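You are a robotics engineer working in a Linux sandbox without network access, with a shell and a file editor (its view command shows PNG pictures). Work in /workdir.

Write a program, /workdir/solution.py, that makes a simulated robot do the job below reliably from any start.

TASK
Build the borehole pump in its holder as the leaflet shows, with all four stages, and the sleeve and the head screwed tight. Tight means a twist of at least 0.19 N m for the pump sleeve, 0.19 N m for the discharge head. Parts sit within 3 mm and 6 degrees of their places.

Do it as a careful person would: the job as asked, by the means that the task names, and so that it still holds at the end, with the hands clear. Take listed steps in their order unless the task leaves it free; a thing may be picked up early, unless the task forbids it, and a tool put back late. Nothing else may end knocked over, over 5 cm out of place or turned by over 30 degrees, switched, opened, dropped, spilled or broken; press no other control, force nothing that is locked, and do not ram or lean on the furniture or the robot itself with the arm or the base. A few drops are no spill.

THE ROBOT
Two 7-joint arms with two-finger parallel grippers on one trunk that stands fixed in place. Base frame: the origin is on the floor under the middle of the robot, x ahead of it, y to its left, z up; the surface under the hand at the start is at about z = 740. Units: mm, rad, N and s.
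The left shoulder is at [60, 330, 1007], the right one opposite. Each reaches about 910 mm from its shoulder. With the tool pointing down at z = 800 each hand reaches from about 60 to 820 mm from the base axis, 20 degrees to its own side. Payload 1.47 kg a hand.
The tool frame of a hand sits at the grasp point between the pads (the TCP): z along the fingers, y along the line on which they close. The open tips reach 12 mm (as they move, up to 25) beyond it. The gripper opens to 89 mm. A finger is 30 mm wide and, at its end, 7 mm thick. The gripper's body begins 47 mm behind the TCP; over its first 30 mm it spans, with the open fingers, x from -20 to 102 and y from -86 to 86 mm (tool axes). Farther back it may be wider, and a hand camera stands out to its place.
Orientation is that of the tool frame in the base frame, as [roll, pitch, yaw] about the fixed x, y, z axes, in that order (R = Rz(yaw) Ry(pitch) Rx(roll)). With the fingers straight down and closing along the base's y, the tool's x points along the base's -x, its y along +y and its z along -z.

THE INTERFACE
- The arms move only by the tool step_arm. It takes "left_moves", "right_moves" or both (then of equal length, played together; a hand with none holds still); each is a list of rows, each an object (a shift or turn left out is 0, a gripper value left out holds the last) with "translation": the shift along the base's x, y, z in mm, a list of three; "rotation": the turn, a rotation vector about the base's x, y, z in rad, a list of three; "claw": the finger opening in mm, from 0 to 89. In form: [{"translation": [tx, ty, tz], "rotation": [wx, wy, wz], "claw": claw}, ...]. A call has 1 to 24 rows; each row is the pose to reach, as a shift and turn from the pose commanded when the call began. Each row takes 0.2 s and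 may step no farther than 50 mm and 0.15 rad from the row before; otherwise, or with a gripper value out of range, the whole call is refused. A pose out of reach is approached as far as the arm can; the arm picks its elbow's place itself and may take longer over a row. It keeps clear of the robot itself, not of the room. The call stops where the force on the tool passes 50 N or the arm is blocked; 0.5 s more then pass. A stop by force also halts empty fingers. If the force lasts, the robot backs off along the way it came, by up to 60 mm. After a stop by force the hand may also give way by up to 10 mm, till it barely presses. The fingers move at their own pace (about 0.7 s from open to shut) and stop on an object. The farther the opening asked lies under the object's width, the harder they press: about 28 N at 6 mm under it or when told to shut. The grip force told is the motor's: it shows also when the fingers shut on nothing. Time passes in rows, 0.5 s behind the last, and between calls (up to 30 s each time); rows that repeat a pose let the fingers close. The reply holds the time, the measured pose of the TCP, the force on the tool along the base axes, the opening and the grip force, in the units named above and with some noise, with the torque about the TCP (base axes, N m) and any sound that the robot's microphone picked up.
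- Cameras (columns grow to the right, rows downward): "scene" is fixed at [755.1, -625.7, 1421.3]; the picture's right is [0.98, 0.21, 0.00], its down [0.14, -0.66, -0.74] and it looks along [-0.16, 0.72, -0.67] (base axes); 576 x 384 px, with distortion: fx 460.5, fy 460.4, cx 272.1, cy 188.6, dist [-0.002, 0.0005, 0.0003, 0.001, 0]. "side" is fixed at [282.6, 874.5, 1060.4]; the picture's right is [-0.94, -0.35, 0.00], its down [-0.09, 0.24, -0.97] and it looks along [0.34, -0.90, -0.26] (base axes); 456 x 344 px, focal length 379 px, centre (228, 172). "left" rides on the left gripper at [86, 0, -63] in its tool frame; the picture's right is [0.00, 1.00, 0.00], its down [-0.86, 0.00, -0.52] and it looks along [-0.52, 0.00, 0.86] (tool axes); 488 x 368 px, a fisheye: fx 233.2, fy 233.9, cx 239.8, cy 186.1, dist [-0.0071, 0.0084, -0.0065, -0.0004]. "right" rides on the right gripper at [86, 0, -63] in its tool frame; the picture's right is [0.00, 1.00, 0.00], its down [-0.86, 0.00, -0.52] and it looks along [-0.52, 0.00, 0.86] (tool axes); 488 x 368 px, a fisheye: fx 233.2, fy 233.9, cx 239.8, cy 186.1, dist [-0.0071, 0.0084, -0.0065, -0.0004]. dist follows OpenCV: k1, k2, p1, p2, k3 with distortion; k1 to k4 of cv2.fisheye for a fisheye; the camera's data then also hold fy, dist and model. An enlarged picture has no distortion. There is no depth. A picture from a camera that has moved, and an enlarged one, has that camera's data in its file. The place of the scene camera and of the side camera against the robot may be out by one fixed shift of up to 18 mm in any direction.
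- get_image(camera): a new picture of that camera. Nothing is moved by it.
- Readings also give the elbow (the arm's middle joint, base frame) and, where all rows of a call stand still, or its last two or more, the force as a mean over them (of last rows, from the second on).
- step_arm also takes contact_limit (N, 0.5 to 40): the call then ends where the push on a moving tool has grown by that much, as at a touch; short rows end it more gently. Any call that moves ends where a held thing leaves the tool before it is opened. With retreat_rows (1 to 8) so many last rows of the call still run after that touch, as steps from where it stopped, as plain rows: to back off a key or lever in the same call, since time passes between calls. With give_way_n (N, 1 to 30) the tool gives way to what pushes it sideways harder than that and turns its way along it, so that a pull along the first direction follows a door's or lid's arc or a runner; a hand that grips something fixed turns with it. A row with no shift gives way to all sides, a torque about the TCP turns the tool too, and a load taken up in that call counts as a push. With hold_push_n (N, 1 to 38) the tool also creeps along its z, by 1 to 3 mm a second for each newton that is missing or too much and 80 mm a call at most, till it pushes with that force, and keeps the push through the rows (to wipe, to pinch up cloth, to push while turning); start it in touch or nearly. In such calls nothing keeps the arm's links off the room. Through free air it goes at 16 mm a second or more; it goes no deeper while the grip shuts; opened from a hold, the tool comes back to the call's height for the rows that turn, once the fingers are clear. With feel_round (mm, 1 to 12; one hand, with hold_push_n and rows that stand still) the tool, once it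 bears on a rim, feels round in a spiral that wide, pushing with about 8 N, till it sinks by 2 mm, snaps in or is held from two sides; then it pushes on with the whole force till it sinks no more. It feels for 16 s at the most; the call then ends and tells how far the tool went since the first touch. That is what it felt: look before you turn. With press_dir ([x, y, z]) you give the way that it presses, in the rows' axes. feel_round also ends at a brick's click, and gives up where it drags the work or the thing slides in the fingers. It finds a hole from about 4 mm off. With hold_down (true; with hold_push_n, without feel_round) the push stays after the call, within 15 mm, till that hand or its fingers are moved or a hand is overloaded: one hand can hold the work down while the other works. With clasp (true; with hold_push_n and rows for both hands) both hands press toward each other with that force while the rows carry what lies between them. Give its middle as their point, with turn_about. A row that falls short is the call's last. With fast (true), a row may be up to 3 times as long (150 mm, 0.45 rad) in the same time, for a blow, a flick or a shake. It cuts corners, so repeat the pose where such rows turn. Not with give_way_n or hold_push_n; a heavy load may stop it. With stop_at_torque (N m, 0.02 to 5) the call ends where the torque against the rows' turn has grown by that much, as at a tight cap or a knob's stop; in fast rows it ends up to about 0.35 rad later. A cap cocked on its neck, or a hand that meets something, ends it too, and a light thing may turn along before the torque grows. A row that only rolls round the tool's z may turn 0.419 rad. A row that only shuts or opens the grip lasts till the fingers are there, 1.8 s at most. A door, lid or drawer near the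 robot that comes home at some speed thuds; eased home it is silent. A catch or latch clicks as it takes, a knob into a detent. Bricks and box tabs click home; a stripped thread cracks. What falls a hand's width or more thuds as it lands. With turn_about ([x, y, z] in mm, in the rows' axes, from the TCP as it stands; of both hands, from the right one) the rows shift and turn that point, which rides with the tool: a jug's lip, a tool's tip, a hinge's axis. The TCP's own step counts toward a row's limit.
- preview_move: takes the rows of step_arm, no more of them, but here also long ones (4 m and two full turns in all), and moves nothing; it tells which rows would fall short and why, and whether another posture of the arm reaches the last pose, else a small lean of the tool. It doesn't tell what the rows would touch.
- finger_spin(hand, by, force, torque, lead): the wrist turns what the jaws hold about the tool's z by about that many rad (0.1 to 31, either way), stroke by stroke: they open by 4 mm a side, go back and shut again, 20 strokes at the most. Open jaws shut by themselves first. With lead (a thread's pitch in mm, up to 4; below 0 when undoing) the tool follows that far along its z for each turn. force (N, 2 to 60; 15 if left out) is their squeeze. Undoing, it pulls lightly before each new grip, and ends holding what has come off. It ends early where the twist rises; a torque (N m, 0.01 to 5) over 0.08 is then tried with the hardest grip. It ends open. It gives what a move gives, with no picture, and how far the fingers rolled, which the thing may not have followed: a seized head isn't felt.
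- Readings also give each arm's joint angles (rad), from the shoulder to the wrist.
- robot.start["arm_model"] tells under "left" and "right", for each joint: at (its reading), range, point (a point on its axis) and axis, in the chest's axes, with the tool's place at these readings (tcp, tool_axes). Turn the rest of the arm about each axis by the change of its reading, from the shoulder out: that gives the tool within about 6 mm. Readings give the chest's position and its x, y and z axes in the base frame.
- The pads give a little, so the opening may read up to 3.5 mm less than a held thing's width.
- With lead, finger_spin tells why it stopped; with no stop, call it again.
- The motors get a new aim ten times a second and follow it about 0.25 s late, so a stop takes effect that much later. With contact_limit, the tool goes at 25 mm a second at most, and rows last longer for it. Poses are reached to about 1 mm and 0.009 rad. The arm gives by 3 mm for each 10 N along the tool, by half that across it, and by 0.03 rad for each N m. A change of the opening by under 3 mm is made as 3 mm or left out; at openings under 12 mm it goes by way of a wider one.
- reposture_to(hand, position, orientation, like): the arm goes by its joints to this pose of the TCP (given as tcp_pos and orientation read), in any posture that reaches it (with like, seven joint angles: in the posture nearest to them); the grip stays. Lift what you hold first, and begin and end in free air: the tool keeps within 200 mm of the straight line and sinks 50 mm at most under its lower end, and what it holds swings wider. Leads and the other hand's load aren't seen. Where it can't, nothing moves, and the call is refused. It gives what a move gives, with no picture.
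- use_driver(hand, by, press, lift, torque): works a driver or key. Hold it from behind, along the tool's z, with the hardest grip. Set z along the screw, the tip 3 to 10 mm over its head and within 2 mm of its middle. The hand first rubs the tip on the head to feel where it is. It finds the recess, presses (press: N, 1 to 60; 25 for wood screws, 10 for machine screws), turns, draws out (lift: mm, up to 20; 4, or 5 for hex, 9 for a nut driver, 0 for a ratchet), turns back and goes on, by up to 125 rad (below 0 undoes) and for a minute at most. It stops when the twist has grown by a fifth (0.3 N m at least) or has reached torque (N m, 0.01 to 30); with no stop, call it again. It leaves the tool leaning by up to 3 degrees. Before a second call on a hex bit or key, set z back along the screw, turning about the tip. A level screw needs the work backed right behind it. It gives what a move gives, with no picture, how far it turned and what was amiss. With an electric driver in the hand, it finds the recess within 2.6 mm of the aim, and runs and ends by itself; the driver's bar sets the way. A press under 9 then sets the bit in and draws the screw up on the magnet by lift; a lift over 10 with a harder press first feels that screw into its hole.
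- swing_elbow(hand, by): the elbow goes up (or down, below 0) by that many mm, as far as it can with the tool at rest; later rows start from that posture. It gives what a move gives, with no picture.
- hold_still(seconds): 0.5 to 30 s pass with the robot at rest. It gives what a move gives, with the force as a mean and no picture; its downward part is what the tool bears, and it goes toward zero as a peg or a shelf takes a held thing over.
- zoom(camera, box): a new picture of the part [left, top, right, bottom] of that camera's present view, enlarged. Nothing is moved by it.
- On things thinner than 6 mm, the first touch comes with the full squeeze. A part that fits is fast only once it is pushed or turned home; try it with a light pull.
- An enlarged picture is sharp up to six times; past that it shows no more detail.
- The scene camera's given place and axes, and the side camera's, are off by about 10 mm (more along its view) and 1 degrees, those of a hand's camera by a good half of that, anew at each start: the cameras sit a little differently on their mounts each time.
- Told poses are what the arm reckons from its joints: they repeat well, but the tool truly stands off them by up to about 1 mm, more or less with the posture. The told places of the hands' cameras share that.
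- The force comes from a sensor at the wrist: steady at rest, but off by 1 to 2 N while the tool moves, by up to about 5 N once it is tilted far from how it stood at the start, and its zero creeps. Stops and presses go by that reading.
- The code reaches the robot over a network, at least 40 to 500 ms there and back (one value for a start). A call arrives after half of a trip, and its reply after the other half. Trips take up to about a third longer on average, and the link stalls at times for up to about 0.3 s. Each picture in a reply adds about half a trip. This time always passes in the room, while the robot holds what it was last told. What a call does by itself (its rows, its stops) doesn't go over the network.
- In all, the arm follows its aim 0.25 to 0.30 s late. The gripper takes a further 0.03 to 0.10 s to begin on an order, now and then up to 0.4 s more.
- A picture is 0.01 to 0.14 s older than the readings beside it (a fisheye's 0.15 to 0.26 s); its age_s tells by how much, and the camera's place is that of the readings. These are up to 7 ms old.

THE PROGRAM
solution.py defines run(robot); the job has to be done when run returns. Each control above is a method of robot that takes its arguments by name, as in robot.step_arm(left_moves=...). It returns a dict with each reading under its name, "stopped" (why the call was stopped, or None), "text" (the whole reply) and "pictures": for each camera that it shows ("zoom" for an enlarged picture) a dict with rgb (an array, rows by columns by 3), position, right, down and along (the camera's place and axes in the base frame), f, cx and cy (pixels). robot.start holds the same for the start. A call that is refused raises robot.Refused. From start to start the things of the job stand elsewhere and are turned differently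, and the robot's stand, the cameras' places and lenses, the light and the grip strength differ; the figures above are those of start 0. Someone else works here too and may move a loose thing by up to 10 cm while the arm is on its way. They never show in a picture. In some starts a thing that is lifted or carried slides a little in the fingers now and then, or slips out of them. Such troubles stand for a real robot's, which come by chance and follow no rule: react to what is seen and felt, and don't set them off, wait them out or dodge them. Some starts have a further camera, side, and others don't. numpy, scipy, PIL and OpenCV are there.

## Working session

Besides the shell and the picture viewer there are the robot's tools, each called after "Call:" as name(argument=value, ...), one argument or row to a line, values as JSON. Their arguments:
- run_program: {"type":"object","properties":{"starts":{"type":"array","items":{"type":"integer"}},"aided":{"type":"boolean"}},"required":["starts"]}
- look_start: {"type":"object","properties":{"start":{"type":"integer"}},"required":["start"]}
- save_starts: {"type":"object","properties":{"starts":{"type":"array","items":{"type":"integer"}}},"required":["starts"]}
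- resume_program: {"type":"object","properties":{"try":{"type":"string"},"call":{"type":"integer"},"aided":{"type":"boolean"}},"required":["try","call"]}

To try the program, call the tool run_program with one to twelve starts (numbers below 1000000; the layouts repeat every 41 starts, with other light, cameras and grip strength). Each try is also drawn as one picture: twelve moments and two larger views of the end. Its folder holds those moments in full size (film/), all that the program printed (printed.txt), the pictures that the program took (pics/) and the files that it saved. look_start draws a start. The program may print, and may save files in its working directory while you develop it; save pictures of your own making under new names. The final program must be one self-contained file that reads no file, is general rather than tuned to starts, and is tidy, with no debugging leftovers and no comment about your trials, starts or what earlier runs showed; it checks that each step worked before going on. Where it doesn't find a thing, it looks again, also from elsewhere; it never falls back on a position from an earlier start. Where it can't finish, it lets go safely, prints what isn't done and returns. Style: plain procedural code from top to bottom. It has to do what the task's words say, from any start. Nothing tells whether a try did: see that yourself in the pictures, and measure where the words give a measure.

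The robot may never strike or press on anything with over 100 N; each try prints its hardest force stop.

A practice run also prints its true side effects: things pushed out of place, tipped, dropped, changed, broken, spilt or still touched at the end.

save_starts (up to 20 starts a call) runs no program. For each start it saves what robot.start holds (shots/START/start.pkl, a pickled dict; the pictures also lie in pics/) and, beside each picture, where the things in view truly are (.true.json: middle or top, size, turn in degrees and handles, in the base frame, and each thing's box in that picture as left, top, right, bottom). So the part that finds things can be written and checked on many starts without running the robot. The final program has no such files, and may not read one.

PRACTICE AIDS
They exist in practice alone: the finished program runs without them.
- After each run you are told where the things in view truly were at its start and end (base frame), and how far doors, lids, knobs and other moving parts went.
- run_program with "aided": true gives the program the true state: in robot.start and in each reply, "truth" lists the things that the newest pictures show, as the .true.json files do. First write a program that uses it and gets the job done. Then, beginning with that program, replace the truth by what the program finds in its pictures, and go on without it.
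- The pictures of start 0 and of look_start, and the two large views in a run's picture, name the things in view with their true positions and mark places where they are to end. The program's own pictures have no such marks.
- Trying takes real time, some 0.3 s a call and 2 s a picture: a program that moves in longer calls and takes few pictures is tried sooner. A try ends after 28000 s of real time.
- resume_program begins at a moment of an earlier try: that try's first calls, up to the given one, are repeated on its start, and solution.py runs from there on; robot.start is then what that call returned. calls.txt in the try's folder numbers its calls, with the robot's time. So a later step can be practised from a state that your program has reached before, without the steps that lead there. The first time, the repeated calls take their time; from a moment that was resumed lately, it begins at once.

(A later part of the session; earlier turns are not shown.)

```bash
cd /workdir && cat src/f_find.py src/g_plan.py
```

```text
# ---------------------------------------------------------------- finding things

CELL = 2.0
CHART_CORNER = np.array([236.0, -660.0])
CHART_SIZE = (362, 720)


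def thing(kind, place, rot=np.eye(3)):
    """Something on the table: the middle of its foot and its axes."""
    return SimpleNamespace(kind=kind, place=np.array(place, float), rot=rot)


def chart(views, height, measure):
    """A measure of the pictures, laid flat on the plane at this height: the mean over the views."""
    total, count = 0, 1e-3
    cells = np.float32([[150, 300], [150, 400], [250, 300], [250, 400]])
    for view in views:
        pixels = project(view, np.c_[CHART_CORNER + cells * CELL, [height] * 4])
        warp = cv2.getPerspectiveTransform(np.float32(pixels), cells)
        flat = cv2.warpPerspective(view['rgb'] / np.float32(view['grey'] / 128), warp, CHART_SIZE,
                                   borderMode=cv2.BORDER_REPLICATE)
        seen = cv2.warpPerspective(view['free'], warp, CHART_SIZE)
        total, count = total + measure(flat) * seen, count + seen
    return total / count


def peaks(field, pattern, reach, yaws, count):
    """The best places (x, y, yaw, score) of a pattern, given in its own axes, on a chart."""
    span = np.arange(-reach, reach + 1, CELL)
    scores = []
    for yaw in yaws:
        kernel = pattern((span + 1j * span[:, None]) * np.exp(-1j * yaw))
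        if np.iscomplexobj(field):
            kernel = kernel * np.exp(2j * yaw)
        scores.append(sum(cv2.filter2D(np.float32(part(field)), -1, np.float32(part(kernel)))
                          for part in (np.real, np.imag)[:1 + np.iscomplexobj(field)]))
    best = np.max(scores, 0)
    rows, columns = np.nonzero(best == cv2.dilate(best, np.ones((9, 9))))
    order = np.argsort(-best[rows, columns])[:count]
    return [(*(CHART_CORNER + [column * CELL, row * CELL]), yaws[np.argmax([s[row, column] for s in scores])],
             best[row, column]) for row, column in zip(rows[order], columns[order])]


def box(local, half_x, half_y):
    return (np.abs(local.real) < half_x) & (np.abs(local.imag) < half_y)


def contrast(inside, around):
    around = around & ~inside
    return inside / inside.sum() - around / around.sum()


def find_leaflet(views):
    """The middle of the leaflet's lower edge and its axes."""
    light = chart(views, TABLE + 5, lambda rgb: np.clip(np.log(rgb.mean(2) / 128 + 1e-3), -0.2, 0.3))
    x, y, yaw, _ = peaks(light, lambda at: contrast(box(at - 6, 6, 210), box(at, 12, 230)), 240,
                         np.arange(-0.5, 0.51, 0.025), 1)[0]
    return thing('leaflet', [x, y, TABLE], turn([0, 0, yaw]))


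def find_holder(views):
    blue = chart(views, TABLE + 8, lambda rgb: np.clip(np.log((rgb[..., 2] + 9) / (rgb[..., 0] + 9)), 0, 0.3))

    def plate(at):
        return contrast(box(at, 45, 70) & ~(box(at, 32, 39) & ~box(at, 22, 29)), box(at, 53, 78))
    x, y, yaw, score = peaks(blue, plate, 100, np.arange(-1.6, 1.6, 0.05), 1)[0]
    return thing('holder', [x, y, TABLE], turn([0, 0, yaw])) if score > 0.06 else None


def holder_edges(eye):
    """The far edges of the holder's plate and frame, in its own axes."""
    points, tangents = [], []
    for half, height in (((45.05, 69.9), 6.65), ((31.7, 38.7), 14.9)):
        for axis, sign in ((0, 1), (0, -1), (1, 1), (1, -1)):
            if sign * eye[axis] < half[axis] - 4:
                along = np.eye(3)[1 - axis]
                middle = sign * half[axis] * np.eye(3)[axis] + height * UP
                points += [middle + along * half[1 - axis] * share for share in np.linspace(-0.9, 0.9, 20)]
                tangents += [along] * 20
    return np.array(points), np.array(tangents)


def shifts(reach, step):
    span = np.arange(-reach, reach + step / 2, step)
    return np.array([(x, y, 0.0) for x in span for y in span])


def finger_edges(tcp, tool):
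    """Edges of the fingers, 50 mm open, in the base frame."""
    lines = np.array([[(-12, 25.35, 21.55), (12, 25.35, 21.55)], [(15, 32.6, 20), (15, 32.6, 12)],
                      [(15, 28, 20.95), (15, 31, 20.95)]])
    lines = np.vstack([lines, lines * [1, -1, 1]]) @ tool.T
    ways = np.tile(lines[:, 1] - lines[:, 0], (60, 1))
    points = tcp + np.tile(lines[:, 0], (60, 1)) + np.linspace(0, 1, len(ways))[:, None] * ways
    return points, ways / np.linalg.norm(ways, axis=1, keepdims=True)


def fit_mount(views, holder, close_view, close_edges):
    """The camera's mounting error and the holder's pose that fit views of the holder and the fingers."""
    edges = [holder_edges((view['eye'] - holder.place) @ holder.rot) for view in views]

    def sights(numbers):
        rot = turn([0, 0, numbers[8]]) @ holder.rot
        place = holder.place + [*numbers[6:8], 0]
        return [(corrected(view, numbers), points @ rot.T + place, tangents @ rot.T)
                for view, (points, tangents) in zip(views, edges)] + [(corrected(close_view, numbers), *close_edges)]
    steps, seen = np.array([4, 4, 8, 0.01, 0.01, 0.01, 10, 10, 0.05]), []
    near = np.vstack([shifts(14, 0.5) + depth * UP for depth in range(-20, 21, 2)]) @ close_view['axes'].T
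    for (view, points, tangents), offsets in zip(sights(np.zeros(9)), [shifts(24, 1)] * len(views) + [near]):
        few = slice(None, None, 7 if offsets is near else 1)
        best = edge_match(softened(view, 2), points[few] + offsets[:, None], tangents[few]).argmax()
        seen.append(project(view, points + offsets[best]))
    rough = least_squares(lambda change: np.concatenate(
        [(project(view, points) - pixels).ravel() for (view, points, _), pixels in zip(sights(change * steps), seen)]
        + [10 * change]), np.zeros(9), loss='soft_l1', f_scale=3).x
    numbers = refine(sights, rough * steps, steps, (2, 1.2, 0.8, 0.5))
    placed = thing('holder', holder.place + [*numbers[6:8], 0], turn([0, 0, numbers[8]]) @ holder.rot)
    return numbers[:6], placed, [edge_match(*sight) for sight in sights(numbers)]


def ring(radius, height):
    angles = np.linspace(0, 2 * np.pi, 24, endpoint=False)
    return np.c_[radius * np.cos(angles), radius * np.sin(angles), [height] * 24]


def edges_of(part, view):
    """The outline that a part shows in a view, in the base frame."""
    eye = (view['eye'] - part.place) @ part.rot
    points, tangents = holder_edges(eye) if part.kind == 'holder' else outline(part.kind, eye)
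    return points @ part.rot.T + part.place, tangents @ part.rot.T


def likeness(part, view, reach):
    """How like the part the picture is near its place (None: out of view), and the best shift."""
    points, tangents = edges_of(part, view)
    if sample(view['free'], project(view, points)).mean() < 0.9:
        return None
    offsets = shifts(reach, 1.0)
    matches = edge_match(view, points + offsets[:, None], tangents)
    score, place = matches.max(), part.place + offsets[matches.argmax()]
    if part.kind in LOOKS and upright(part):
        top, around = (np.median(sample(view['rgb'], project(view, place + ring(*at))), 0) + 5
                       for at in (LOOKS[part.kind][1], (corners(part.kind)[:, 0].max() + 14, 0)))
        red, green, blue = np.log(top / (view['grey'] + 5))
        inner = sample(view['rgb'], project(view, place + np.vstack([ring(6, 12), ring(10, 12)])))
        looks = [red - green, blue - green, np.log(top[1] / around[1]), np.log(inner[:, 1] + 10).std()]
        score -= np.abs(looks - np.clip(looks, *np.transpose(LOOKS[part.kind][2:]))) @ [2, 2, 0.5, 2]
    return score, offsets[matches.argmax()]


def leaning(yaw, tilt):
    """The axes of a part whose own axis is tilted toward yaw."""
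    return turn([0, 0, yaw]) @ turn([0, tilt, 0])


def upright(part):
    return part.rot[2, 2] > 0.99


def resting(kind, middle, rot):
    """A part on the table, with these axes and its middle over a point."""
    place = np.array([*middle[:2], 0]) - middle_of(thing(kind, [0, 0, 0], rot))
    place[2] = TABLE + (corners(kind) @ [np.hypot(*rot[:2, 2]), -rot[2, 2]]).max()
    return thing(kind, place, rot)


def candidates(views, kind):
    if kind == 'sleeve':
        found = peaks(chart(views, TABLE + 45, edge_field),
                      lambda at: contrast(box(at, 68, 26), box(at, 80, 26)) + box(at, 68, 26) / 1770,
                      100, np.arange(-1.6, 1.6, 0.05), 3)
        return [resting(kind, (x, y), leaning(yaw + change, np.pi / 2))
                for x, y, yaw, _ in found for change in (-0.06, 0, 0.06)]
    found = []
    for radius, height in [LOOKS[kind][0]] + [(28.7, 4)] * (kind == 'body'):
        found += peaks(chart(views, TABLE + height, edge_field),
                       lambda at: -np.exp(-((np.abs(at) - radius) / 2) ** 2 + 2j * np.angle(at)), 34, [0], 20)
    return [thing(kind, [x, y, TABLE]) for x, y, _, _ in found]


def gap(part, points):
    """How far points are from the part's outer hull."""
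    local = (points - part.place) @ part.rot
    if part.kind == 'leaflet':
        return np.maximum(local @ [-np.cos(0.45), 0, np.sin(0.45)], np.abs(local[..., 1]) - 212) - 5
    if part.kind == 'holder':
        return np.min([np.linalg.norm(np.maximum(np.abs(local) - block, 0), axis=-1)
                       for block in ([45, 70, 13], [32, 39, 16])], 0)
    far, section = np.hypot(local[..., 0], local[..., 1]), corners(part.kind)
    blocks = [(section[section[:, 1] >= top, 0].max(), top) for top in set(section[:, 1])]
    return np.min([np.hypot(np.maximum(far - radius, 0), local[..., 2] - np.clip(local[..., 2], 0, top))
                   for radius, top in blocks], 0)


def middle_of(part):
    return part.place + part.rot[:, 2] * {'sleeve': 68, 'body': 25, 'head': 20}.get(part.kind, 11)


def skin(part, margin=0):
    """Points round a part or the leaflet, in the base frame."""
    if part.kind == 'leaflet':
        points = np.array([(x, y, z) for x, z in ((0, 5), (142, 266)) for y in (-210, 210)])
    else:
        points = np.vstack([ring(radius + margin, height)[::2] for radius, height in corners(part.kind)])
    return part.place + points @ part.rot.T


def without(view, things):
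    """The view with these things blanked out."""
    free = view['free'].copy()
    for points in [skin(other, 5) for other in things]:
        if ((points - view['eye']) @ view['axes'][:, 2]).min() > 10:
            cv2.fillConvexPoly(free, cv2.convexHull(np.int32(project(view, points))), 0)
    return dict(view, free=free)


def find_parts(views, wanted):
    """The parts that the views show as they are laid out, of each kind as many as are wanted at the most."""
    views = [without(view, [S.leaflet]) for view in views]
    rated, parts = [], []
    for kind in set(wanted):
        for part in candidates(views, kind):
            if gap(S.holder, middle_of(part) * [1, 1, 0] + TABLE * UP) == 0:
                continue
            near = [view for view in views if sample(view['free'], project(view, middle_of(part)[None]))[0]]
            results = [likeness(part, view, {'sleeve': 10, 'body': 6}.get(kind, 3)) for view in near]
            results = [result for result in results if result]
            if results:
                scores = [score for score, _ in results]
                part.place = part.place + results[np.argmax(scores)][1]
                part.score = (max(scores) + np.mean(scores)) / 2
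                rated.append(part)
    for part in sorted(rated, key=lambda part: 0.2 * (part.kind == 'bush') - part.score):
        apart = all(gap(other, middle_of(part)) > 4 and gap(part, middle_of(other)) > 4 for other in parts)
        if part.score > 0.3 and apart and sum(p.kind == part.kind for p in parts) < wanted.count(part.kind):
            parts.append(part)
    return parts


def strays(views, kind):
    """Places where the views show something of this kind's colour that no known thing accounts for."""
    red, blue, light = LOOKS.get(kind, LOOKS['body'])[2:5]

    def measure(rgb):
        level = np.log(rgb + 5)
        tint = np.dstack([level[..., 0] - level[..., 1], level[..., 2] - level[..., 1], level[..., 1] - np.log(133)])
        off = np.abs(tint - np.clip(tint, *np.transpose([red, blue, light]))) @ [10, 10, 2]
        return np.abs(edge_field(rgb)) * cv2.dilate(np.exp(-off ** 2), np.ones((3, 3)))
    radius = corners(kind)[:, 0].max() + 4
    field = chart([without(view, [S.leaflet] + S.stack + S.parts) for view in views], TABLE + 15, measure)
    found = peaks(field, lambda at: contrast(np.abs(at) < radius, np.abs(at) < 2 * radius), 66, [0], 12)
    found = [(score / (1 + 2 * (gap(S.holder, np.array([x, y, TABLE])) < 5)), x, y) for x, y, _, score in found]
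    places = []
    for score, x, y in sorted(found, reverse=True):
        if score > 0.05 and all(np.hypot(x - place[0], y - place[1]) > 40 for place in places):
            places.append(np.array([x, y, TABLE + 15]))
            note('stray', kind, x, y, score)
    return places


def settle(part, views):
    """Fits a part's place and axis to the views. Returns how many edge points bear it out, and their share."""
    skew = np.cross(views[0]['axes'][:, 2], views[-1]['axes'][:, 2])
    for reaches in ((3, 2), (1.2, 0.7)):
        middle, edges = middle_of(part), [edges_of(part, view) for view in views]

        def moved(numbers):
            rot = turn(part.rot[:, :2] @ numbers[3:5])
            return rot, middle - rot @ middle + numbers[:3]

        def sights(numbers):
            rot, shift = moved(numbers)
            return [(dict(view, eye=view['eye'] + sign * numbers[5] * skew), points @ rot.T + shift, tangents @ rot.T)
                    for view, (points, tangents), sign in zip(views, edges, (1, -1))]
        numbers = refine(sights, np.zeros(6), [2, 2, 1, 0.1, 0.1, 1], reaches)
        views, (rot, shift) = [sight[0] for sight in sights(numbers)], moved(numbers)
        part.place, part.rot = rot @ part.place + shift, rot @ part.rot
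    matches = [(len(points), edge_match(view, points, tangents))
               for view in views for points, tangents in [edges_of(part, view)]]
    return sum(count * (match - 0.3) for count, match in matches), np.mean([match for _, match in matches])


def fit_pose(kind, middle, views):
    """A part near a point, however it lies, as views from two sides show it; None if they show none."""
    tilts = (0, LYING[kind]) if kind in ('body', 'sleeve') else np.linspace(0, np.pi, 13)
    size = np.hypot(*corners(kind).max(0) * [1, 0.6])
    soft = [softened(view, 1.2 * view['f'] / np.linalg.norm(middle - view['eye'])) for view in views]
    across, slides = np.vstack([view['axes'].T[:2] for view in views] + [0.2 * UP]), shifts(24, 2)
    tries = []
    for tilt in tilts:
        for yaw in np.linspace(0, 2 * np.pi, 1 + int(size * np.sin(tilt)), endpoint=False):
            part, score, found = resting(kind, middle, leaning(yaw, tilt)), 0, []
            for view in soft:
                points, tangents = edges_of(part, view)
                matches = edge_match(view, points[::2] + (slides @ view['axes'].T)[:, None], tangents[::2])
                score += len(points) * (matches.max() - 0.1)
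                found += [*slides[matches.argmax(), :2]]
            part.place = part.place + np.linalg.lstsq(across, found + [0], rcond=None)[0]
            tries.append((score, tilt, part))
    best = {tilt: part for _, tilt, part in sorted(tries, key=lambda option: option[0])}
    (score, share), part = max([(settle(part, views), part) for part in best.values()], key=lambda fit: fit[0])
    note('pose', kind, score, share, middle_of(part), np.degrees(np.arccos(part.rot[2, 2])))
    if kind in ('screen', 'spider') and part.rot[2, 2] < 0:
        part = reversed_(part)
    if abs(part.rot[2, 2]) > 0.99:
        middle, part.rot = middle_of(part), leaning(0, np.pi * (part.rot[2, 2] < 0))
        part.place = part.place + middle - middle_of(part)
    on_table = resting(kind, middle_of(part), part.rot)
    if share > 0.42 and part.place[2] > on_table.place[2] - 10:
        return on_table if part.place[2] < on_table.place[2] + 5 else part
    return None


def reversed_(part):
    """The same thing, its top taken for its foot."""
    return thing(part.kind, part.place + part.rot[:, 2] * corners(part.kind)[:, 1].max(), part.rot * [1, -1, -1])


# ---------------------------------------------------------------- choosing poses

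def tip(opening):
    """How far the finger tips reach beyond the TCP."""
    return np.sqrt(55 ** 2 - (opening / 2 - 9.03) ** 2) - 30.04


def gripper(opening):
    """Points on the hand, in the tool's axes."""
    points = [(x, side * (opening / 2 + out), tip(opening) - back) for x in (-15, -5, 5, 15) for side in (1, -1)
              for out, back in ((0, 0), (7, 0), (13, 10), (14, 25), (20, 43), (31, 60), (42, 76))]
    points += [(x, y, -47) for x in (-22, 0, 22) for y in range(-52, 53, 13)]
    points += [(x, y, z) for x in (-35, 35) for y in range(-52, 53, 13) for z in (-60, -90)]
    points += [(x, y, z) for x in range(44, 105, 15) for y in (-14, 0, 14) for z in (-56, -88)]
    points += [(-57, y, z) for y in (-17, 0, 17) for z in (-92, -115, -135)]
    return np.vstack([points] + [ring(48, z) for z in (-120, -170, -220, -270)])


def room(points, ignored=()):
    """How far points are from everything known on the table."""
    things = [other for other in [S.holder, S.leaflet] + S.stack + S.parts if other]
    return np.min([gap(other, points) for other in things if not any(other is part for part in ignored)]
                  + [np.full(points.shape[:-1], 999)], 0)


def effort(hand, places, rots, opening, ignored=(), back=80):
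    """What it costs to bring the tool to these poses along its own axis (infinite: it cannot)."""
    places, rots = np.reshape(places, (-1, 3)), np.reshape(rots, (-1, 3, 3))
    joints, cost = posture(hand, places, rots)
    cost = np.maximum(cost, posture(hand, places - back * rots[:, :, 2], rots)[1])
    elbows, wrists = chain(hand, joints)[3][:, 3:5].transpose(1, 0, 2)
    cost[room(np.linspace(wrists, elbows, 8)).min(0) < 65] = np.inf
    for i in np.flatnonzero(np.isfinite(cost)):
        points = places[i] + gripper(opening) @ rots[i].T
        clear = room(np.vstack([points - way * rots[i][:, 2] for way in (0, back / 4, back / 2, back)]), ignored).min()
        cost[i] += max(0, 14 - clear) ** 2 / 40 if clear > 1.5 and points[:, 2].min() > TABLE + 0.5 else np.inf
    return cost


def view_from(target, sides, slopes, distance, radius):
    """Looks at a target from the easiest of these sides; a slope is the angle from straight above."""
    options = []
    for hand, slope in product(HANDS, slopes):
        out, poses = bearing(hand, target), []
        for side in sides:
            ray = np.sin(slope) * heading(side) + np.cos(slope) * UP
            if room(target + np.arange(40, distance, 10)[:, None] * ray, S.parts).min() < 15:
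                continue
            for lean in (0, 0.3, 0.6, 0.9):
                for yaw in np.pi + np.arange(-4, 5) * 0.5:
                    rot = turn(lean * heading(out - np.pi / 2)) @ aim(out + yaw)
                    off = np.linalg.norm(ray - rot @ [np.sin(0.4), 0, -np.cos(0.4)])
                    if off < 0.4:
                        poses.append((target + distance * ray - rot @ CAMERA_PLACE, rot, off + lean / 3))
        if poses:
            places, rots, costs = zip(*poses)
            costs = effort(hand, places, rots, 89, back=0) + costs + 0.3 * arrived(hand, parking(hand), 10)
            options.append((costs.min() + 4 * abs(slope - slopes[0]), hand, places[costs.argmin()], rots[costs.argmin()]))
    cost, hand, place, rot = min(options, key=lambda option: option[0], default=[np.inf] * 4)
    if not np.isfinite(cost):
        return None
    travel(hand, place, rot, 89)
    return look(hand, target, radius)


def free_spots(radius):
    """Places on the table with room round them that the arm next to the pump reaches, the roomiest first."""
    spots = np.array([(x, y, TABLE) for x in range(390, 661, 30) for y in range(-330, 451, 30)], float)
    spots = spots[np.linalg.norm((spots - shoulder(nearer_hand(S.holder.place)))[:, :2], axis=1) < 620]
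    clear = np.minimum(room(spots + 8 * UP), room(spots + 50 * UP))
    return spots[np.argsort(-np.minimum(clear, 3 * radius), kind='stable')[:(clear > radius).sum()]]


# ---------------------------------------------------------------- looking round

def sweep(nudge=0.0):
    """Pictures of the whole table, by hand."""
    views = {hand: [] for hand in HANDS}
    for hand, rows in (('left', (440, 190)), ('right', (-320, -60))):
        for y, columns in zip(rows, ((0, 1), (1, 0))):
            for far in columns:
                target, rot = np.array([460 + 275 * far, y + nudge, TABLE]), aim(np.pi, 0.52 * far)
                travel(hand, viewpoint(target, rot, 0.28, 390), rot)
                views[hand].append(look(hand, target, 215))
    return views


def calibrate(hand):
    """Learns how the hand's camera sits from four views of the holder."""
    target, out = S.holder.place + 8 * UP, bearing(hand, S.holder.place)
    views = []
    fingers(hand, 89)
    for yaw, slant, distance in ((1.7, 0.55, 305), (np.pi, 0.55, 300), (np.pi, 0.05, 400), (-1.7, 0.55, 305)):
        rot = turn(0.3 * heading(out - np.pi / 2)) @ aim(out + yaw)
        travel(hand, viewpoint(target, rot, slant, distance), rot)
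        views.append(look(hand, target, 105))
    fingers(hand, 50)
    tcp, rot = pose(hand)
    mount, holder, matches = fit_mount(views, S.holder, look(hand, tcp + 12 * rot[:, 2], 52), finger_edges(tcp, rot))
    note('mount', hand, mount * [1, 1, 1, 100, 100, 100], holder.place, np.array(matches))
    if np.mean(matches[:-1]) < 0.6 or matches[-1] < 0.7:
        raise Trouble('the holder is not seen clearly')
    S.mount[hand], S.holder = mount, holder


def get_bearings():
    """Finds the holder, the leaflet and the parts, and sets the cameras right."""
    for nudge in (0, 60, -60):
        views = sweep(nudge)
        S.holder = find_holder(views['left'] + views['right'])
        try:
            if S.holder is None:
                raise Trouble('the holder is not found')
            calibrate('right')
            calibrate('left')
        except Trouble as trouble:
            print(trouble)
            continue
        views = [corrected(view, S.mount[hand]) for hand in HANDS for view in views[hand]]
        S.leaflet = find_leaflet(views)
        S.parts = find_parts(views, missing())
        return
    raise Trouble('the holder is not found')


def missing():
    """The kinds of the parts that are neither built in nor known on the table."""
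    kinds = [kind for kind, _ in STEPS[len(S.stack):]]
    for part in S.parts:
        kinds.remove(part.kind)
    return kinds


def nearer_hand(place):
    return min(HANDS, key=lambda hand: np.linalg.norm(place - shoulder(hand)))


def study(kind, middle):
    """Looks at a place from two sides; returns the part of this kind that is there, if there is one."""
    out, radius = bearing(nearer_hand(middle), middle), 130 if kind in ('body', 'sleeve') else 75
    views = [view_from(middle, out + side * np.array([1.3, 1.8, 2.3, 2.7]), (0.6, 0.35), 290, radius) for side in (1, -1)]
    views = [view for view in views if view]
    part = fit_pose(kind, middle, views) if views else None
    return part if part and room(middle_of(part)) > 0 else None


def still_there(part, views):
    scores = [result[0] for result in [likeness(part, view, 4) for view in views] if result]
    return max(scores, default=1) > 0.3


def take_stock(place=None):
    """Brings the list of parts up to date: round a place and then, while one is missing, all over the table."""
    for nudge in (0, 40, -40)[place is None:]:
        if nudge:
            views = sum(sweep(nudge).values(), [])
        else:
            target = np.array([*place[:2], TABLE])
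            sides = bearing(nearer_hand(target), target) + np.arange(12) * np.pi / 6
            views = [view for view in [view_from(target, sides, (0, 0.25, 0.5), 370, 190)] if view]
        open_views = [without(view, S.stack) for view in views]
        S.parts = [part for part in S.parts if still_there(part, open_views)]
        note('missing', nudge, missing())
        S.arrow_read &= 'sleeve' not in missing()
        for kind in dict.fromkeys(missing() if views else []):
            for middle in strays(views, kind)[:missing().count(kind) + 1]:
                if kind in missing() and room(middle) > 0:
                    S.parts += [part for part in [study(kind, middle)] if part]
        if not missing():
            return


def search(kind):
    """The parts of a kind; if none is known, the table is looked over anew."""
    if not any(part.kind == kind for part in S.parts):
        take_stock()
    parts = [part for part in S.parts if part.kind == kind]
    if not parts:
        raise Trouble(f'the {kind} is not found')
    return parts


def find_anew(part, what):
    """Looks round for a part that is not where it was thought to be, and ends the step."""
    S.parts = [other for other in S.parts if other is not part]
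    take_stock(middle_of(part))
    raise Trouble(f'the {part.kind} {what}')


def confirm(part, view):
    """Fits a part on the table to a close view; if it is not there, looks round for it."""
    points, tangents = edges_of(part, view)
    offsets = shifts(9, 0.6)
    matches = edge_match(view, points + offsets[:, None], tangents)
    middle, lying = middle_of(part), abs(part.rot[2, 2]) < 0.9

    def moved(numbers):
        rot = turn([0, 0, numbers[2] * lying])
        return rot, middle - rot @ middle + [*numbers[:2], 0]

    def sights(numbers):
        rot, shift = moved(numbers)
        return [(view, points @ rot.T + shift, tangents @ rot.T)]
    numbers = refine(sights, offsets[matches.argmax()], [1, 1, 0.03], (2.5, 1.5, 0.8, 0.5)[1 - lying:])
    note('locate', part.kind, matches.max(), edge_match(*sights(numbers)[0]), numbers)
    if edge_match(*sights(numbers)[0]) < 0.38:
        find_anew(part, 'is no longer where it was')
    rot, shift = moved(numbers)
    part.place, part.rot = rot @ part.place + shift, rot @ part.rot


def best_yaw(part, view, groups, period):
    """The part's turn that lays its marks best on the picture's edges.

    Marks are lines (start, end) in groups; one counts while it is on the side of the camera."""
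    yaws, scores = np.arange(0, period, 0.02), []
    shares = np.linspace(0.1, 0.9, 10)[:, None, None]
    for yaw in yaws:
        scores.append(0)
        for group, all_round in groups:
            lines = np.array(group) @ (part.rot @ turn([0, 0, yaw])).T
            near = all_round | (lines.sum(1)[:, :2] @ (view['eye'] - part.place)[:2] > 0)
            starts, ways = lines[near, 0], lines[near, 1] - lines[near, 0]
            scores[-1] += edge_match(view, part.place + starts + shares * ways, ways / 20).mean()
    scores = np.array(scores)
    scores = scores + np.roll(scores, 1) + np.roll(scores, -1)
    note('yaw', part.kind, np.degrees(yaws[scores.argmax()]), scores.max() / 3, np.median(scores) / 3)
    return part.rot @ turn([0, 0, yaws[scores.argmax()]])


def body_turn(body, view):
    """The body's axes: x along the flats of its foot, toward a corner of its hexagon shaft."""
    shaft = [[5.77 * heading(k * np.pi / 3) + z * UP for z in (52, 122)] for k in range(6)]
    ribs = [[23.6 * heading((k + 0.5) * np.pi / 2 + side) + z * UP for z in (13, 30)]
            for k in range(4) for side in (-0.106, 0.106)]
    flats = [[(-18, y, 0), (18, y, 0)] for y in (-22, 22)]
    flats += [[(x, y, 0), (x, y, 8)] for x in (-18.1, 18.1) for y in (-22, 22)]
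    return best_yaw(body, view, [(shaft, False), (ribs, False), (flats, False)], np.pi)


def bore_turn(impeller, view):
    """The impeller's axes: x toward a corner of its hexagon bore."""
    bore = [[6.1 * heading(angle) + 19 * UP for angle in np.array([k, k + 1]) * np.pi / 3] for k in range(6)]
    return best_yaw(impeller, view, [(bore, True)], np.pi / 3)
```

```bash
cd /workdir && cat src/h_hold.py src/i_build.py
```

```text
# ---------------------------------------------------------------- picking up and putting down

def carried():
    """The held part, where it is now."""
    tcp, rot = pose(S.held.hand)
    return thing(S.held.kind, tcp + rot @ S.held.place, rot @ S.held.rot)


def tool_for(place, rot):
    """The pose of the tool that brings the held part to this pose."""
    tool = rot @ S.held.rot.T
    return place - tool @ S.held.place, tool


def upright_grip(part, yaw, tilt, aside=0):
    """The tool's pose for a part that stands; aside moves the part across the pads."""
    width, height, lowest = GRIP[part.kind]
    aside = aside - 15 * np.sin(tilt)
    height = max(height, lowest + 15 * abs(np.sin(tilt)) + aside * np.sin(tilt))
    rot = aim(yaw, tilt)
    return part.place + height * UP - rot @ [aside, 0, tip(width)], rot


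def yaw_of(rot):
    return np.arctan2(-rot[0, 1], rot[1, 1])


def plan_upright(parts, seat=None):
    """The cost, hand, part and pose of the easiest grip on one of these standing parts.

    With a seat, the way over the pump counts too. Parts near the pump go first."""
    options = [(np.inf, None, parts[0], None)]
    for (tilt, aside), part, hand in product(UPRIGHT_GRIPS, parts, HANDS):
        cost = 2.5 * abs(tilt) + abs(aside) / 4 + min(np.linalg.norm(part.place - S.holder.place) - 130, 0) / 30
        if cost > min(option[0] for option in options) or np.linalg.norm(part.place - shoulder(hand)) > 950:
            continue
        yaws = yaw_of(part.rot) + np.arange(0, 6.28, np.pi / 3 if part.kind == 'body' else np.pi / 12)
        poses = [upright_grip(part, yaw, tilt, aside) for yaw in yaws]
        costs = effort(hand, *zip(*poses), GRIP[part.kind][0] + 14, [part])
        if seat is not None and np.isfinite(costs.min()):
            above = thing(part.kind, [*S.holder.place[:2], max(seat, stack_top() + 10)])
            there = posture(hand, *zip(*[upright_grip(above, yaw, tilt) for yaw in np.arange(12) * np.pi / 6]))[1]
            cost += min(2 * np.maximum(there, np.roll(there, 1)).min(), 4)
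        options.append((cost + costs.min(), hand, part, poses[costs.argmin()]))
    note('plan', min(options, key=lambda option: option[0])[:2])
    return min(options, key=lambda option: option[0])


def close_on(hand, part, place):
    """Shuts the fingers on a part if the tool is at its place. Returns whether they hold it."""
    width = GRIP[part.kind][0]
    gripped = arrived(hand, place, 2.5) and fingers(hand, width - 8)
    note('grip', part.kind, gripped, pose(hand)[0] - place, np.degrees(np.arccos(min(1, -pose(hand)[1][2, 2]))))
    if abs(gripped - width + 0.7) > 2.2:
        fingers(hand, width + 14)
        line(hand, pose(hand)[0] - 80 * pose(hand)[1][:, 2])
        find_anew(part, 'was not gripped')
    tcp, rot = pose(hand)
    S.held = thing(part.kind, (part.place - tcp) @ rot, rot.T @ part.rot)
    S.held.hand, S.held.width = hand, gripped
    S.parts = [other for other in S.parts if other is not part]
    on_shaft = np.linalg.norm((part.place - S.holder.place)[:2]) < 10
    line(hand, tcp + max(60, on_shaft * (stack_top() + 10 - part.place[2])) * UP)


def take(hand, part, grip):
    """Looks at the part from near by, grips it and lifts it."""
    offset, axes = (grip[0] - part.place) @ part.rot, part.rot.T @ grip[1]
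    travel(hand, grip[0] - 80 * grip[1][:, 2], grip[1], GRIP[part.kind][0] + 14)
    radius, size = corners(part.kind).max(0)
    confirm(part, look(hand, part.place + part.rot[:, 2] * size / 2, max(size / 2 + 20, radius + 45)))
    place, rot = part.place + part.rot @ offset, part.rot @ axes
    line(hand, place - 45 * rot[:, 2], rot)
    line(hand, place, rot, touch=8)
    close_on(hand, part, place)


def sight_held(view, doubt):
    """Corrects the held part's place between the fingers from a view of it."""
    tcp, tool = pose(S.held.hand)
    points, tangents = edges_of(carried(), view)
    points, tangents = (points - tcp) @ tool, tangents @ tool
    rays = points[:, None] + np.linspace(0.02, 0.8, 40)[:, None] * (CAMERA_PLACE - points[:, None])
    behind = ((np.abs(rays[..., 0]) < 16) & (rays[..., 2] < tip(S.held.width) + 1)
              & (np.abs(np.abs(rays[..., 1]) - S.held.width / 2 - 7) < 7.5)).any(1)
    shown = ~behind & (sample(view['free'], project(view, tcp + points @ tool.T)) > 0)
    points, tangents = points[shown], tangents[shown]

    def sights(numbers):
        rot = tool @ turn([0, numbers[3], 0])
        return [(view, points @ rot.T + tcp + tool @ numbers[:3], tangents @ rot.T)]
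    offsets = np.array([(x, y, z) for x, z, _ in shifts(9, 1) for y in (-1, 0, 1)])
    slid = [(edge_match(view, sight[1] + (offsets @ tool.T)[:, None], sight[2]), pitch)
            for pitch in np.arange(-0.3, 0.31, 0.06) for sight in sights([0, 0, 0, pitch])]
    matches, pitch = max(slid, key=lambda found: found[0].max())
    free = refine(sights, [*offsets[matches.argmax()], pitch], [1, 1, 1, 0.05], (1.0, 0.6, 0.4))
    level = np.c_[np.linalg.svd(tool[2:])[2][1:].T]
    flat = refine(lambda numbers: sights([*(level @ numbers), 0]), [0, 0], [1, 1], (1.5, 0.8, 0.4))
    flat = np.append(level @ flat, 0)
    scores = [edge_match(*sights(numbers)[0]) for numbers in (flat, free)]
    note('held', S.held.kind, flat, free, np.array(scores))
    slid = doubt or np.linalg.norm((free - flat) * [1, 1, 1, 40]) > 4.5
    numbers = free if slid and scores[1] > scores[0] + 0.06 else flat
    if max(scores) < 0.4:
        raise Trouble(f'the {S.held.kind} sits askew in the fingers')
    rot = turn([0, numbers[3], 0])
    S.held.place, S.held.rot = rot @ S.held.place + numbers[:3], rot @ S.held.rot
    note_truth(carried())


def let_go():
    """Opens the fingers a little; returns the part as it was left."""
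    hand, part, width = S.held.hand, carried(), S.held.width
    S.held = None
    fingers(hand, width + 11)
    return part


def draw_back(hand, way=80):
    tcp, rot = pose(hand)
    line(hand, tcp - way * rot[:, 2])


def put_down(rot, next_grip=None):
    """Sets the held part on a free place, leaning as these axes do, and opens the fingers round it.

    The place suits a further grip as well, if one is given in the part's axes."""
    hand, kind = S.held.hand, S.held.kind
    long = kind in ('body', 'sleeve') and rot[2, 2] < 0.9
    goals = [resting(kind, spot, turn([0, 0, yaw]) @ rot)
             for spot in free_spots(80 if long else 45)[:40:2] for yaw in np.arange(8) * np.pi / 4]
    costs = 0.005 * np.arange(len(goals))
    for offset, axes in [tool_for(np.zeros(3), np.eye(3))] + [next_grip] * bool(next_grip):
        places = np.array([goal.place + goal.rot @ offset + 8 * UP for goal in goals])
        rots = np.array([goal.rot @ axes for goal in goals])
        across = -SIDE[hand] * (places - 247 * rots[:, :, 2])[:, 1]
        costs += effort(hand, places, rots, S.held.width + 14) + np.maximum(across - 20, 0) / 40
    note('put', kind, costs.min(), goals[costs.argmin()].place)
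    if not np.isfinite(costs.min()):
        raise Trouble(f'there is no free place for the {kind}')
    goal = goals[costs.argmin()]
    travel(hand, *tool_for(goal.place + 60 * UP, goal.rot))
    line(hand, *tool_for(goal.place + 22 * UP, goal.rot))
    line(hand, *tool_for(goal.place - 8 * UP, goal.rot), touch=5)
    S.parts.append(resting(kind, middle_of(let_go()), goal.rot))
    return S.parts[-1]


def set_aside():
    """Stands the held part on a free place."""
    hand = S.held.hand
    put_down(np.eye(3))
    draw_back(hand)


# ---------------------------------------------------------------- building

def stack_top():
    return max([TABLE + 16] + [part.place[2] + corners(part.kind)[:, 1].max() for part in S.stack])


def shift_in(view, points, tangents, step):
    """The level shift that lays these edges best on the picture, and how well they match there."""
    offsets = shifts(4, step)
    start = offsets[edge_match(view, points + offsets[:, None], tangents).argmax()]
    shift = refine(lambda numbers: [(view, points + [*numbers, 0], tangents)], start[:2], [1, 1], (1.6 * step, 1.2 * step))
    return shift, edge_match(view, points + [*shift, 0], tangents)


def sight_axis(hand, view):
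    """Notes where the pump's axis is for this hand: at the shaft's tip for as long as that is in sight."""
    shaft = 0 < len(S.stack) <= 12
    if shaft:
        shift, match = shift_in(view, S.holder.place + ring(2, 154), np.cross(UP, ring(1, 0)), 0.25)
        note('axis', 'tip', shift, match)
        if match > 0.8:
            S.axis[hand] = S.holder.place[:2] + shift
            return
    if not shaft or hand not in S.axis:
        top = [part for part in [S.holder] + S.stack if part.kind not in ('screen', 'poppet')][-1]
        shift, match = shift_in(view, *edges_of(top, view), 0.5)
        note('axis', top.kind, shift, match)
        S.axis[hand] = top.place[:2] + shift if match > 0.35 else S.axis.get(hand, top.place[:2])


def easiest_turn(seat, height, turns):
    """Which of these turns of the held part the arm brings over the pump and down with most ease."""
    poses = [tool_for(S.holder.place * [1, 1, 0] + z * UP, rot) for rot in turns
             for z in (height, max(seat, height - 110))]
    costs = posture(S.held.hand, *zip(*poses))[1].reshape(-1, 2).max(1)
    costs = costs + [0.1 * abs((yaw_of(tool) - bearing(S.held.hand, S.holder.place)) % (2 * np.pi) - np.pi)
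                     for _, tool in poses[::2]]
    return turns[costs.argmin()] if costs.min() < 1.6 else None


def insert(seat):
    """Lowers the held part onto its seat. Returns False if the arm cannot get there with this grip."""
    hand, kind = S.held.hand, S.held.kind
    period = {'body': np.pi, 'impeller': np.pi / 3}.get(kind, np.pi / 12)
    turns = [S.holder.rot @ turn([0, 0, np.pi / 2 + yaw]) for yaw in np.arange(0, 6.28, period)]
    height = max(stack_top(), TABLE + 154) + 10
    for attempt in range(4):
        rot = easiest_turn(seat, height, turns)
        if rot is None:
            return False
        beside = S.holder.place + 70 * heading(yaw_of(tool_for(S.holder.place, rot)[1]))
        beside[2] = height
        if attempt == 0:
            travel(hand, *tool_for(beside, rot))
        else:
            line(hand, *tool_for(beside, rot))
        top = np.array([*S.holder.place[:2], min(seat, stack_top())])
        view = look(hand, (beside + 10 * UP + top) / 2, 100)
        sight_held(view, attempt > 0)
        if kind == 'impeller':
            S.held.rot = pose(hand)[1].T @ bore_turn(carried(), view)
            rot = min(turns, key=lambda option: np.abs(option - carried().rot).sum())
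        sight_axis(hand, view)
        axis = S.axis[hand]
        tcp, tool = tool_for(np.append(axis, stack_top() + 10), rot)
        if kind == 'body':
            line(hand, *tool_for(np.append(axis, height), rot))
        line(hand, tcp, tool)
        if np.abs(pose(hand)[0] - tcp)[:2].max() > 0.55:
            line(hand, tcp, tool)
        goal = tool_for(np.append(axis, seat), rot)[0]
        if S.stack:
            shaft = np.append(axis, S.stack[0].place[2] + 146)
            goal[2] += max(0, (-43.5 - (shaft - goal) @ tool[:, 2]) / -tool[2, 2])
        stopped = line(hand, goal + 0.5 * UP, tool, touch=6)
        short = pose(hand)[0][2] - goal[2]
        note('lower', kind, stopped, short, pose(hand)[0] - goal, S.now[hand + '_wrist_force'])
        if short < SLACK.get(kind, 3):
            return True
        line(hand, tcp, tool)
    raise Trouble(f'the {kind} does not go onto its seat')


def height_on_pump(hand, kind, seat):
    """How far over its seat a part is seen on the pump; None if it is not seen there."""
    part = thing(kind, [*S.holder.place[:2], seat])
    top = part.place + UP * min(corners(kind)[:, 1].max(), 46 if kind == 'body' else 999)
    place = viewpoint(top, pose(hand)[1], 0.5, 180)
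    place[2] = max(place[2], stack_top() + 35, top[2] + 50)
    line(hand, place, claw=70)
    view = look(hand, top + 15 * UP, 70)
    points, tangents = edges_of(part, view)
    heights, offsets = np.arange(-3, 100.0), shifts(2.25, 0.75)
    matches = edge_match(view, points + (heights[:, None, None] * UP + offsets)[:, :, None], tangents).max(1)
    note('seated', kind, heights[matches.argmax()], matches.max(), matches[np.abs(heights) < 3].max(), matches[np.abs(heights) > 8].max())
    if matches[heights <= 3].max() > max(0.42, matches.max() - 0.1):
        return 0
    return heights[matches.argmax()] if matches.max() > 0.5 else None


def seated(kind, seat):
    """Finds out where the part went that last left the fingers. Returns True if it is on its seat."""
    (hand, part), S.loose = S.loose, None
    if part.kind == kind and np.linalg.norm((part.place - S.holder.place)[:2]) < 40:
        height = height_on_pump(hand, kind, seat)
        if height is not None:
            S.parts += [thing(kind, [*S.holder.place[:2], seat + height])] * bool(height)
            return height == 0
    take_stock(part.place)
    return False


def screw_tight(hand, kind, seat):
    """Screws down the part that rests on its thread; if it binds early, it is undone and started again."""
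    width, height, _ = GRIP[kind]
    place = np.append(S.axis[hand], seat + THREAD[kind] + height + tip(width))
    rot = aim(yaw_of(pose(hand)[1]))
    line(hand, place + 50 * UP, rot, claw=width + 11)
    line(hand, place, rot, touch=10)
    if not arrived(hand, place, 4):
        raise Trouble(f'the fingers do not get round the {kind}')
    turned = 0
    for _ in range(6):
        reply = call('finger_spin', hand=hand, by=14, force=20, torque=2 * TIGHT, lead=PITCH)
        turned += abs(reply['fingers rolled'])
        note('spin', kind, reply['fingers rolled'], reply['stopped'], pose(hand)[0] - place)
        if 'rose to the torque' not in str(reply['stopped']):
            continue
        if turned > 12:
            draw_back(hand, 45)
            return
        call('finger_spin', hand=hand, by=-turned - 2, force=40, lead=-PITCH)
        fingers(hand, width + 11)
        line(hand, place, rot, touch=10)
        turned = 0
    raise Trouble(f'the {kind} does not come tight')


def move_away(part):
    """Moves a loose part to where it has room. Returns False if no grip is to be had on it."""
    if part.kind == 'sleeve' and not S.arrow_read:
        read_arrow(part)
    if not upright(part):
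        return stand_up(part)
    cost, hand, _, grip = plan_upright([part])
    if np.isfinite(cost):
        take(hand, part, grip)
        set_aside()
    return np.isfinite(cost)


def make_room(part):
    """Moves the nearest neighbour that can be gripped away from a part."""
    others = [other for other in S.parts if other is not part and gap(other, skin(part)).min() < 60]
    if not any(move_away(other) for other in sorted(others, key=lambda other: gap(other, skin(part)).min())):
        raise Trouble(f'there is no way to grip the {part.kind}')


def clear_holder():
    """Moves late parts away from the holder, where the growing pump would bar the way to them."""
    for part in list(S.parts):
        if part.kind in dict(STEPS[10:]) and np.linalg.norm(part.place - S.holder.place) < 78 and upright(part):
            move_away(part)


def bring(kind, seat):
    """Takes a part of this kind onto its seat and lets go of it there."""
    for _ in range(6):
        parts = sorted(search(kind), key=upright, reverse=True)
        if kind == 'sleeve' and not S.arrow_read:
            read_arrow(parts[0])
        if not upright(parts[0]):
            if not stand_up(parts[0]):
                make_room(parts[0])
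            continue
        if kind == 'sleeve' and not S.arrow_read:
            raise Trouble('the arrow on the sleeve is not seen')
        if kind == 'body':
            view = view_from(parts[0].place + 45 * UP, np.arange(12) * np.pi / 6, (0.85, 0.6), 270, 80)
            if view is None:
                raise Trouble('the body is out of reach')
            confirm(parts[0], view)
            parts[0].rot = body_turn(parts[0], view)
        cost, hand, part, grip = plan_upright(list(filter(upright, parts)), seat)
        if not np.isfinite(cost):
            make_room(part)
            continue
        take(hand, part, grip)
        if insert(seat):
            S.loose = hand, let_go()
            draw_back(hand, 60)
            return
        set_aside()
    raise Trouble(f'the {kind} cannot be brought over the pump')


def free_hand():
    """Puts down what a hand still holds, upright if the grip allows it."""
    if S.held and carried().rot[2, 2] > 0.9:
        set_aside()
    elif S.held:
        hand = S.held.hand
        put_down(carried().rot)
        draw_back(hand)


def build_in(kind, seat):
    """Does one step of the leaflet, and starts it again where something goes wrong."""
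    for _ in range(6):
        try:
            save_state()  # note
            free_hand()
            if not S.loose:
                if not S.stack:
                    clear_holder()
                bring(kind, seat + THREAD.get(kind, 0))
            hand, part = S.loose
            if not seated(kind, seat + THREAD.get(kind, 0)):
                continue
            if kind in THREAD:
                screw_tight(hand, kind, seat)
                if height_on_pump(hand, kind, seat) != 0:
                    break
            S.stack.append(thing(kind, [*S.holder.place[:2], seat]))
            return
        except (Trouble, S.robot.Refused) as trouble:
            note('TROUBLE', trouble)
            print(f'Trying again: {trouble}.')
    raise Trouble(f'the {kind} could not be built in')
```

```bash
cd /workdir && cat src/j_sleeve.py src/l_notes.py src/z_main.py
```

```text
# ---------------------------------------------------------------- standing parts up

def label_end(sleeve, view):
    """Above 0 if the label is seen near the sleeve's top, below 0 if near its foot, else 0."""
    eye = (view['eye'] - sleeve.place) @ sleeve.rot
    angles = np.arctan2(eye[1], eye[0]) + np.linspace(-1.15, 1.15, 24)
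    wall = np.array([[29 * heading(angle) + z * UP for z in range(12, 125, 2)] for angle in angles])
    level = np.log(sample(view['rgb'], project(view, sleeve.place + wall @ sleeve.rot.T)).mean(2) + 20)
    printed = np.abs(np.diff(level, axis=1)) > 0.15
    surplus = printed[:, -24:].mean() - printed[:, :24].mean()
    note('label', surplus)
    return surplus * (abs(surplus) > 0.025)


def read_arrow(sleeve):
    """Looks round the sleeve for its label and turns the sleeve's axes the way of the arrow."""
    if abs(sleeve.rot[2, 2]) > 0.9:
        sides, slopes = np.arange(5) * 0.8 * np.pi, (0.9, 0.7)
    else:
        sides, slopes = np.arctan2(*sleeve.rot[1::-1, 2]) + np.array([1.57, -1.57]), (0.9, 0.7, 0.5, 0.25, 0)
    for side in sides:
        view = view_from(middle_of(sleeve), side + np.array([-0.4, 0, 0.4]), slopes, 280, 90)
        if view is None:
            continue
        confirm(sleeve, view)
        end = label_end(sleeve, view)
        if end < 0:
            vars(sleeve).update(vars(reversed_(sleeve)))
        if end:
            S.arrow_read = True
            return


def cross_grips(kind):
    """Grips across a part at any tilt against its axis, in the part's axes, the hand on its -x side."""
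    width, grips = GRIP[kind][0], []
    lying = resting(kind, [0, 0], leaning(0, LYING[kind]))
    for side, tilt, band, aside, depth in product((0, np.pi), np.arange(16) * 0.2, BANDS[kind],
                                                  (-11, -6, 0, 6, 11), (3, 8, 14)):
        rot = turn([0, -tilt, 0]) @ aim(side)
        place = band * UP - rot @ [aside, 0, tip(width) - depth]
        points = place + gripper(width + 2) @ rot.T
        stands = points[:, 2].min() > -6 and tilt < (1.45 if side else 0.85)
        lies = (lying.place + points @ lying.rot.T)[:, 2].min() > TABLE + 1 and abs(tilt - LYING[kind]) < 1.1
        if (stands or lies) and gap(thing(kind, [0, 0, 0]), points).min() > 0.3:
            cost = (abs(aside) + 14 - depth) / 12 + (max(tilt - 0.8, 0) if stands else 3)
            grips.append(SimpleNamespace(cost=cost, side=side, tilt=tilt, place=place, rot=rot, points=points,
                                         stands=stands, lies=lies))
    return sorted(grips, key=lambda grip: grip.cost)


def plan_across(part, grips):
    """The cost, the hand, the grip and the part's axes that suit it, for the easiest of these grips."""
    options = {}
    for spin in range(30):
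        axes = part.rot @ turn([0, 0, spin * np.pi / 15])
        for grip in grips:
            if axes[2] @ grip.rot[:, 2] < -0.4 and part.place[2] + (grip.points @ axes[2]).min() > TABLE + 1:
                options.setdefault((spin, grip.side, grip.tilt), (grip, axes))
    options = list(options.values())
    rots = np.array([axes @ grip.rot for grip, axes in options])
    places = [part.place + axes @ grip.place for grip, axes in options]
    costs = [grip.cost for grip, _ in options] + 1.5 * np.abs(rots[:, 2, 1]) + 2 * (1 + rots[:, 2, 2])
    costs = np.array([effort(hand, places, rots, GRIP[part.kind][0] + 14, [part]) + costs for hand in HANDS])
    hand, best = np.unravel_index(costs.argmin(), costs.shape)
    return costs.min(), HANDS[hand], *options[best]


def stand_up(part):
    """Stands up a part that lies, leans or is upside down. Returns False if no grip is to be had on it.

    Where the first grip does not allow it, the part is laid down and the loosened fingers pivot round it."""
    grips = cross_grips(part.kind)
    cost, hand, grip, axes = plan_across(part, grips)
    note('across', part.kind, cost, hand, grip.side, grip.tilt, grip.stands)
    if not np.isfinite(cost):
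        return False
    part.rot = axes
    take(hand, part, (part.place + axes @ grip.place, axes @ grip.rot))
    if not grip.stands:
        grip = min([other for other in grips if other.stands and other.lies and other.side == grip.side],
                   key=lambda other: other.cost + abs(other.tilt - LYING[part.kind] / 2))
        part = put_down(leaning(0, LYING[part.kind]), (grip.place, grip.rot))
        place = part.place + part.rot @ grip.place
        line(hand, place, part.rot @ grip.rot, touch=8)
        close_on(hand, part, place)
    set_aside()
    return True


def note(*args):
    np.set_printoptions(precision=2, suppress=True, linewidth=200, legacy='1.25')
    with open('notes.txt', 'a') as f:
        print(int(S.now['clock']), *[round(float(a), 2) if isinstance(a, (float, np.floating)) else a for a in args], file=f)


def traced(name, args):
    hand = args.get('hand') or args.get('camera') or ('left' if 'left_moves' in args else 'right')
    try:
        reply = getattr(S.robot, name)(**args)
    except S.robot.Refused as refusal:
        note('REFUSED', name, hand, args.get('position'), str(refusal)[:300])
        raise
    S.seen = reply
    S.count = getattr(S, 'count', 0) + 1
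    if 'left_tcp_pos' in reply and name != 'zoom':
        known = ('clock', 'left_', 'right_', 'chest')
        extra = [l for l in reply['text'].splitlines() if not l.startswith(known)]
        with open('trace.txt', 'a') as f:
            print(S.count, reply['clock'], name[:4], hand[0], reply[hand + '_tcp_pos'], reply[hand + '_orientation'], reply[hand + '_grip_width'],
                  reply[hand + '_wrist_force'], reply[hand + '_joint angles'], extra, file=f)
    return reply


def note_truth(part):
    names = {'body': 'inlet body', 'bush': 'shaft bush', 'seat': 'valve seat'}
    things = [t for t in S.seen.get('truth') or [] if names.get(part.kind, part.kind) in t['name']]
    if things:
        middle = part.place + part.rot[:, 2] * corners(part.kind)[:, 1].max() / 2
        t = min(things, key=lambda t: np.linalg.norm(t['centre'] - middle))
        tool = pose(S.held.hand)[1]
        error = (middle - t['centre']) @ turn([0, 0, yaw_of(tool)])
        note('TRUTH', part.kind, error, 'tilt', t.get('tilt'), np.degrees(np.arccos(min(1, part.rot[2, 2]))),
             'yaw', (np.degrees(np.arctan2(part.rot[1, 0], part.rot[0, 0])) - t['yaw'] + 30) % 60 - 30)


def true_things(kind=None):
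    names = {'inlet body':'body','inlet screen':'screen','stage impeller':'impeller','stage diffuser':'diffuser','bearing spider':'spider','flanged shaft bush':'bush','valve seat':'seat','valve poppet':'poppet','pump sleeve':'sleeve','discharge head':'head'}
    return [dict(t, kind=names[t['name']]) for t in S.seen.get('truth') or [] if t['name'] in names and kind in (None, names[t['name']])]


KEPT = ('mount', 'holder', 'leaflet', 'stack', 'parts', 'held', 'axis', 'loose', 'arrow_read', 'count', 'arms', 'lens')


def save_state():
    import pickle
    pickle.dump({key: getattr(S, key) for key in KEPT}, open(f'state_{S.count}.pkl', 'wb'))


def begin(robot):
    import pickle
    S.robot, S.now, S.arms = robot, robot.start, robot.start.get('arm_model')
    S.chest = np.array(robot.start['chest position'])
    S.mount = {hand: np.zeros(6) for hand in HANDS}
    S.stack, S.parts, S.held, S.axis, S.loose, S.holder, S.leaflet = [], [], None, {}, None, None, None
    S.arrow_read = False
    if robot.start['clock'] > 0:
        vars(S).update(pickle.load(open('/workdir/tmp/state.pkl', 'rb')))
        return
    S.lens = {hand: dict(robot.start['pictures'][hand], rgb=np.zeros((368, 488, 0))) for hand in HANDS}
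    get_bearings()
    note([(p.kind, round(p.score, 2)) for p in S.parts])


def run(robot):
    try:
        begin(robot)
        for kind, seat in STEPS[len(S.stack):]:
            build_in(kind, TABLE + seat)
        print('The pump is built, with the sleeve and the head screwed tight.')
    except (Trouble, robot.Refused) as trouble:
        print(f'Stopped: {trouble}. Not done:', ', '.join(kind for kind, _ in STEPS[len(S.stack):]))
    for clear_up in (free_hand, lambda: park('left'), lambda: park('right')):
        try:
            clear_up()
        except (Trouble, robot.Refused) as trouble:
            print(f'While clearing up: {trouble}.')
```

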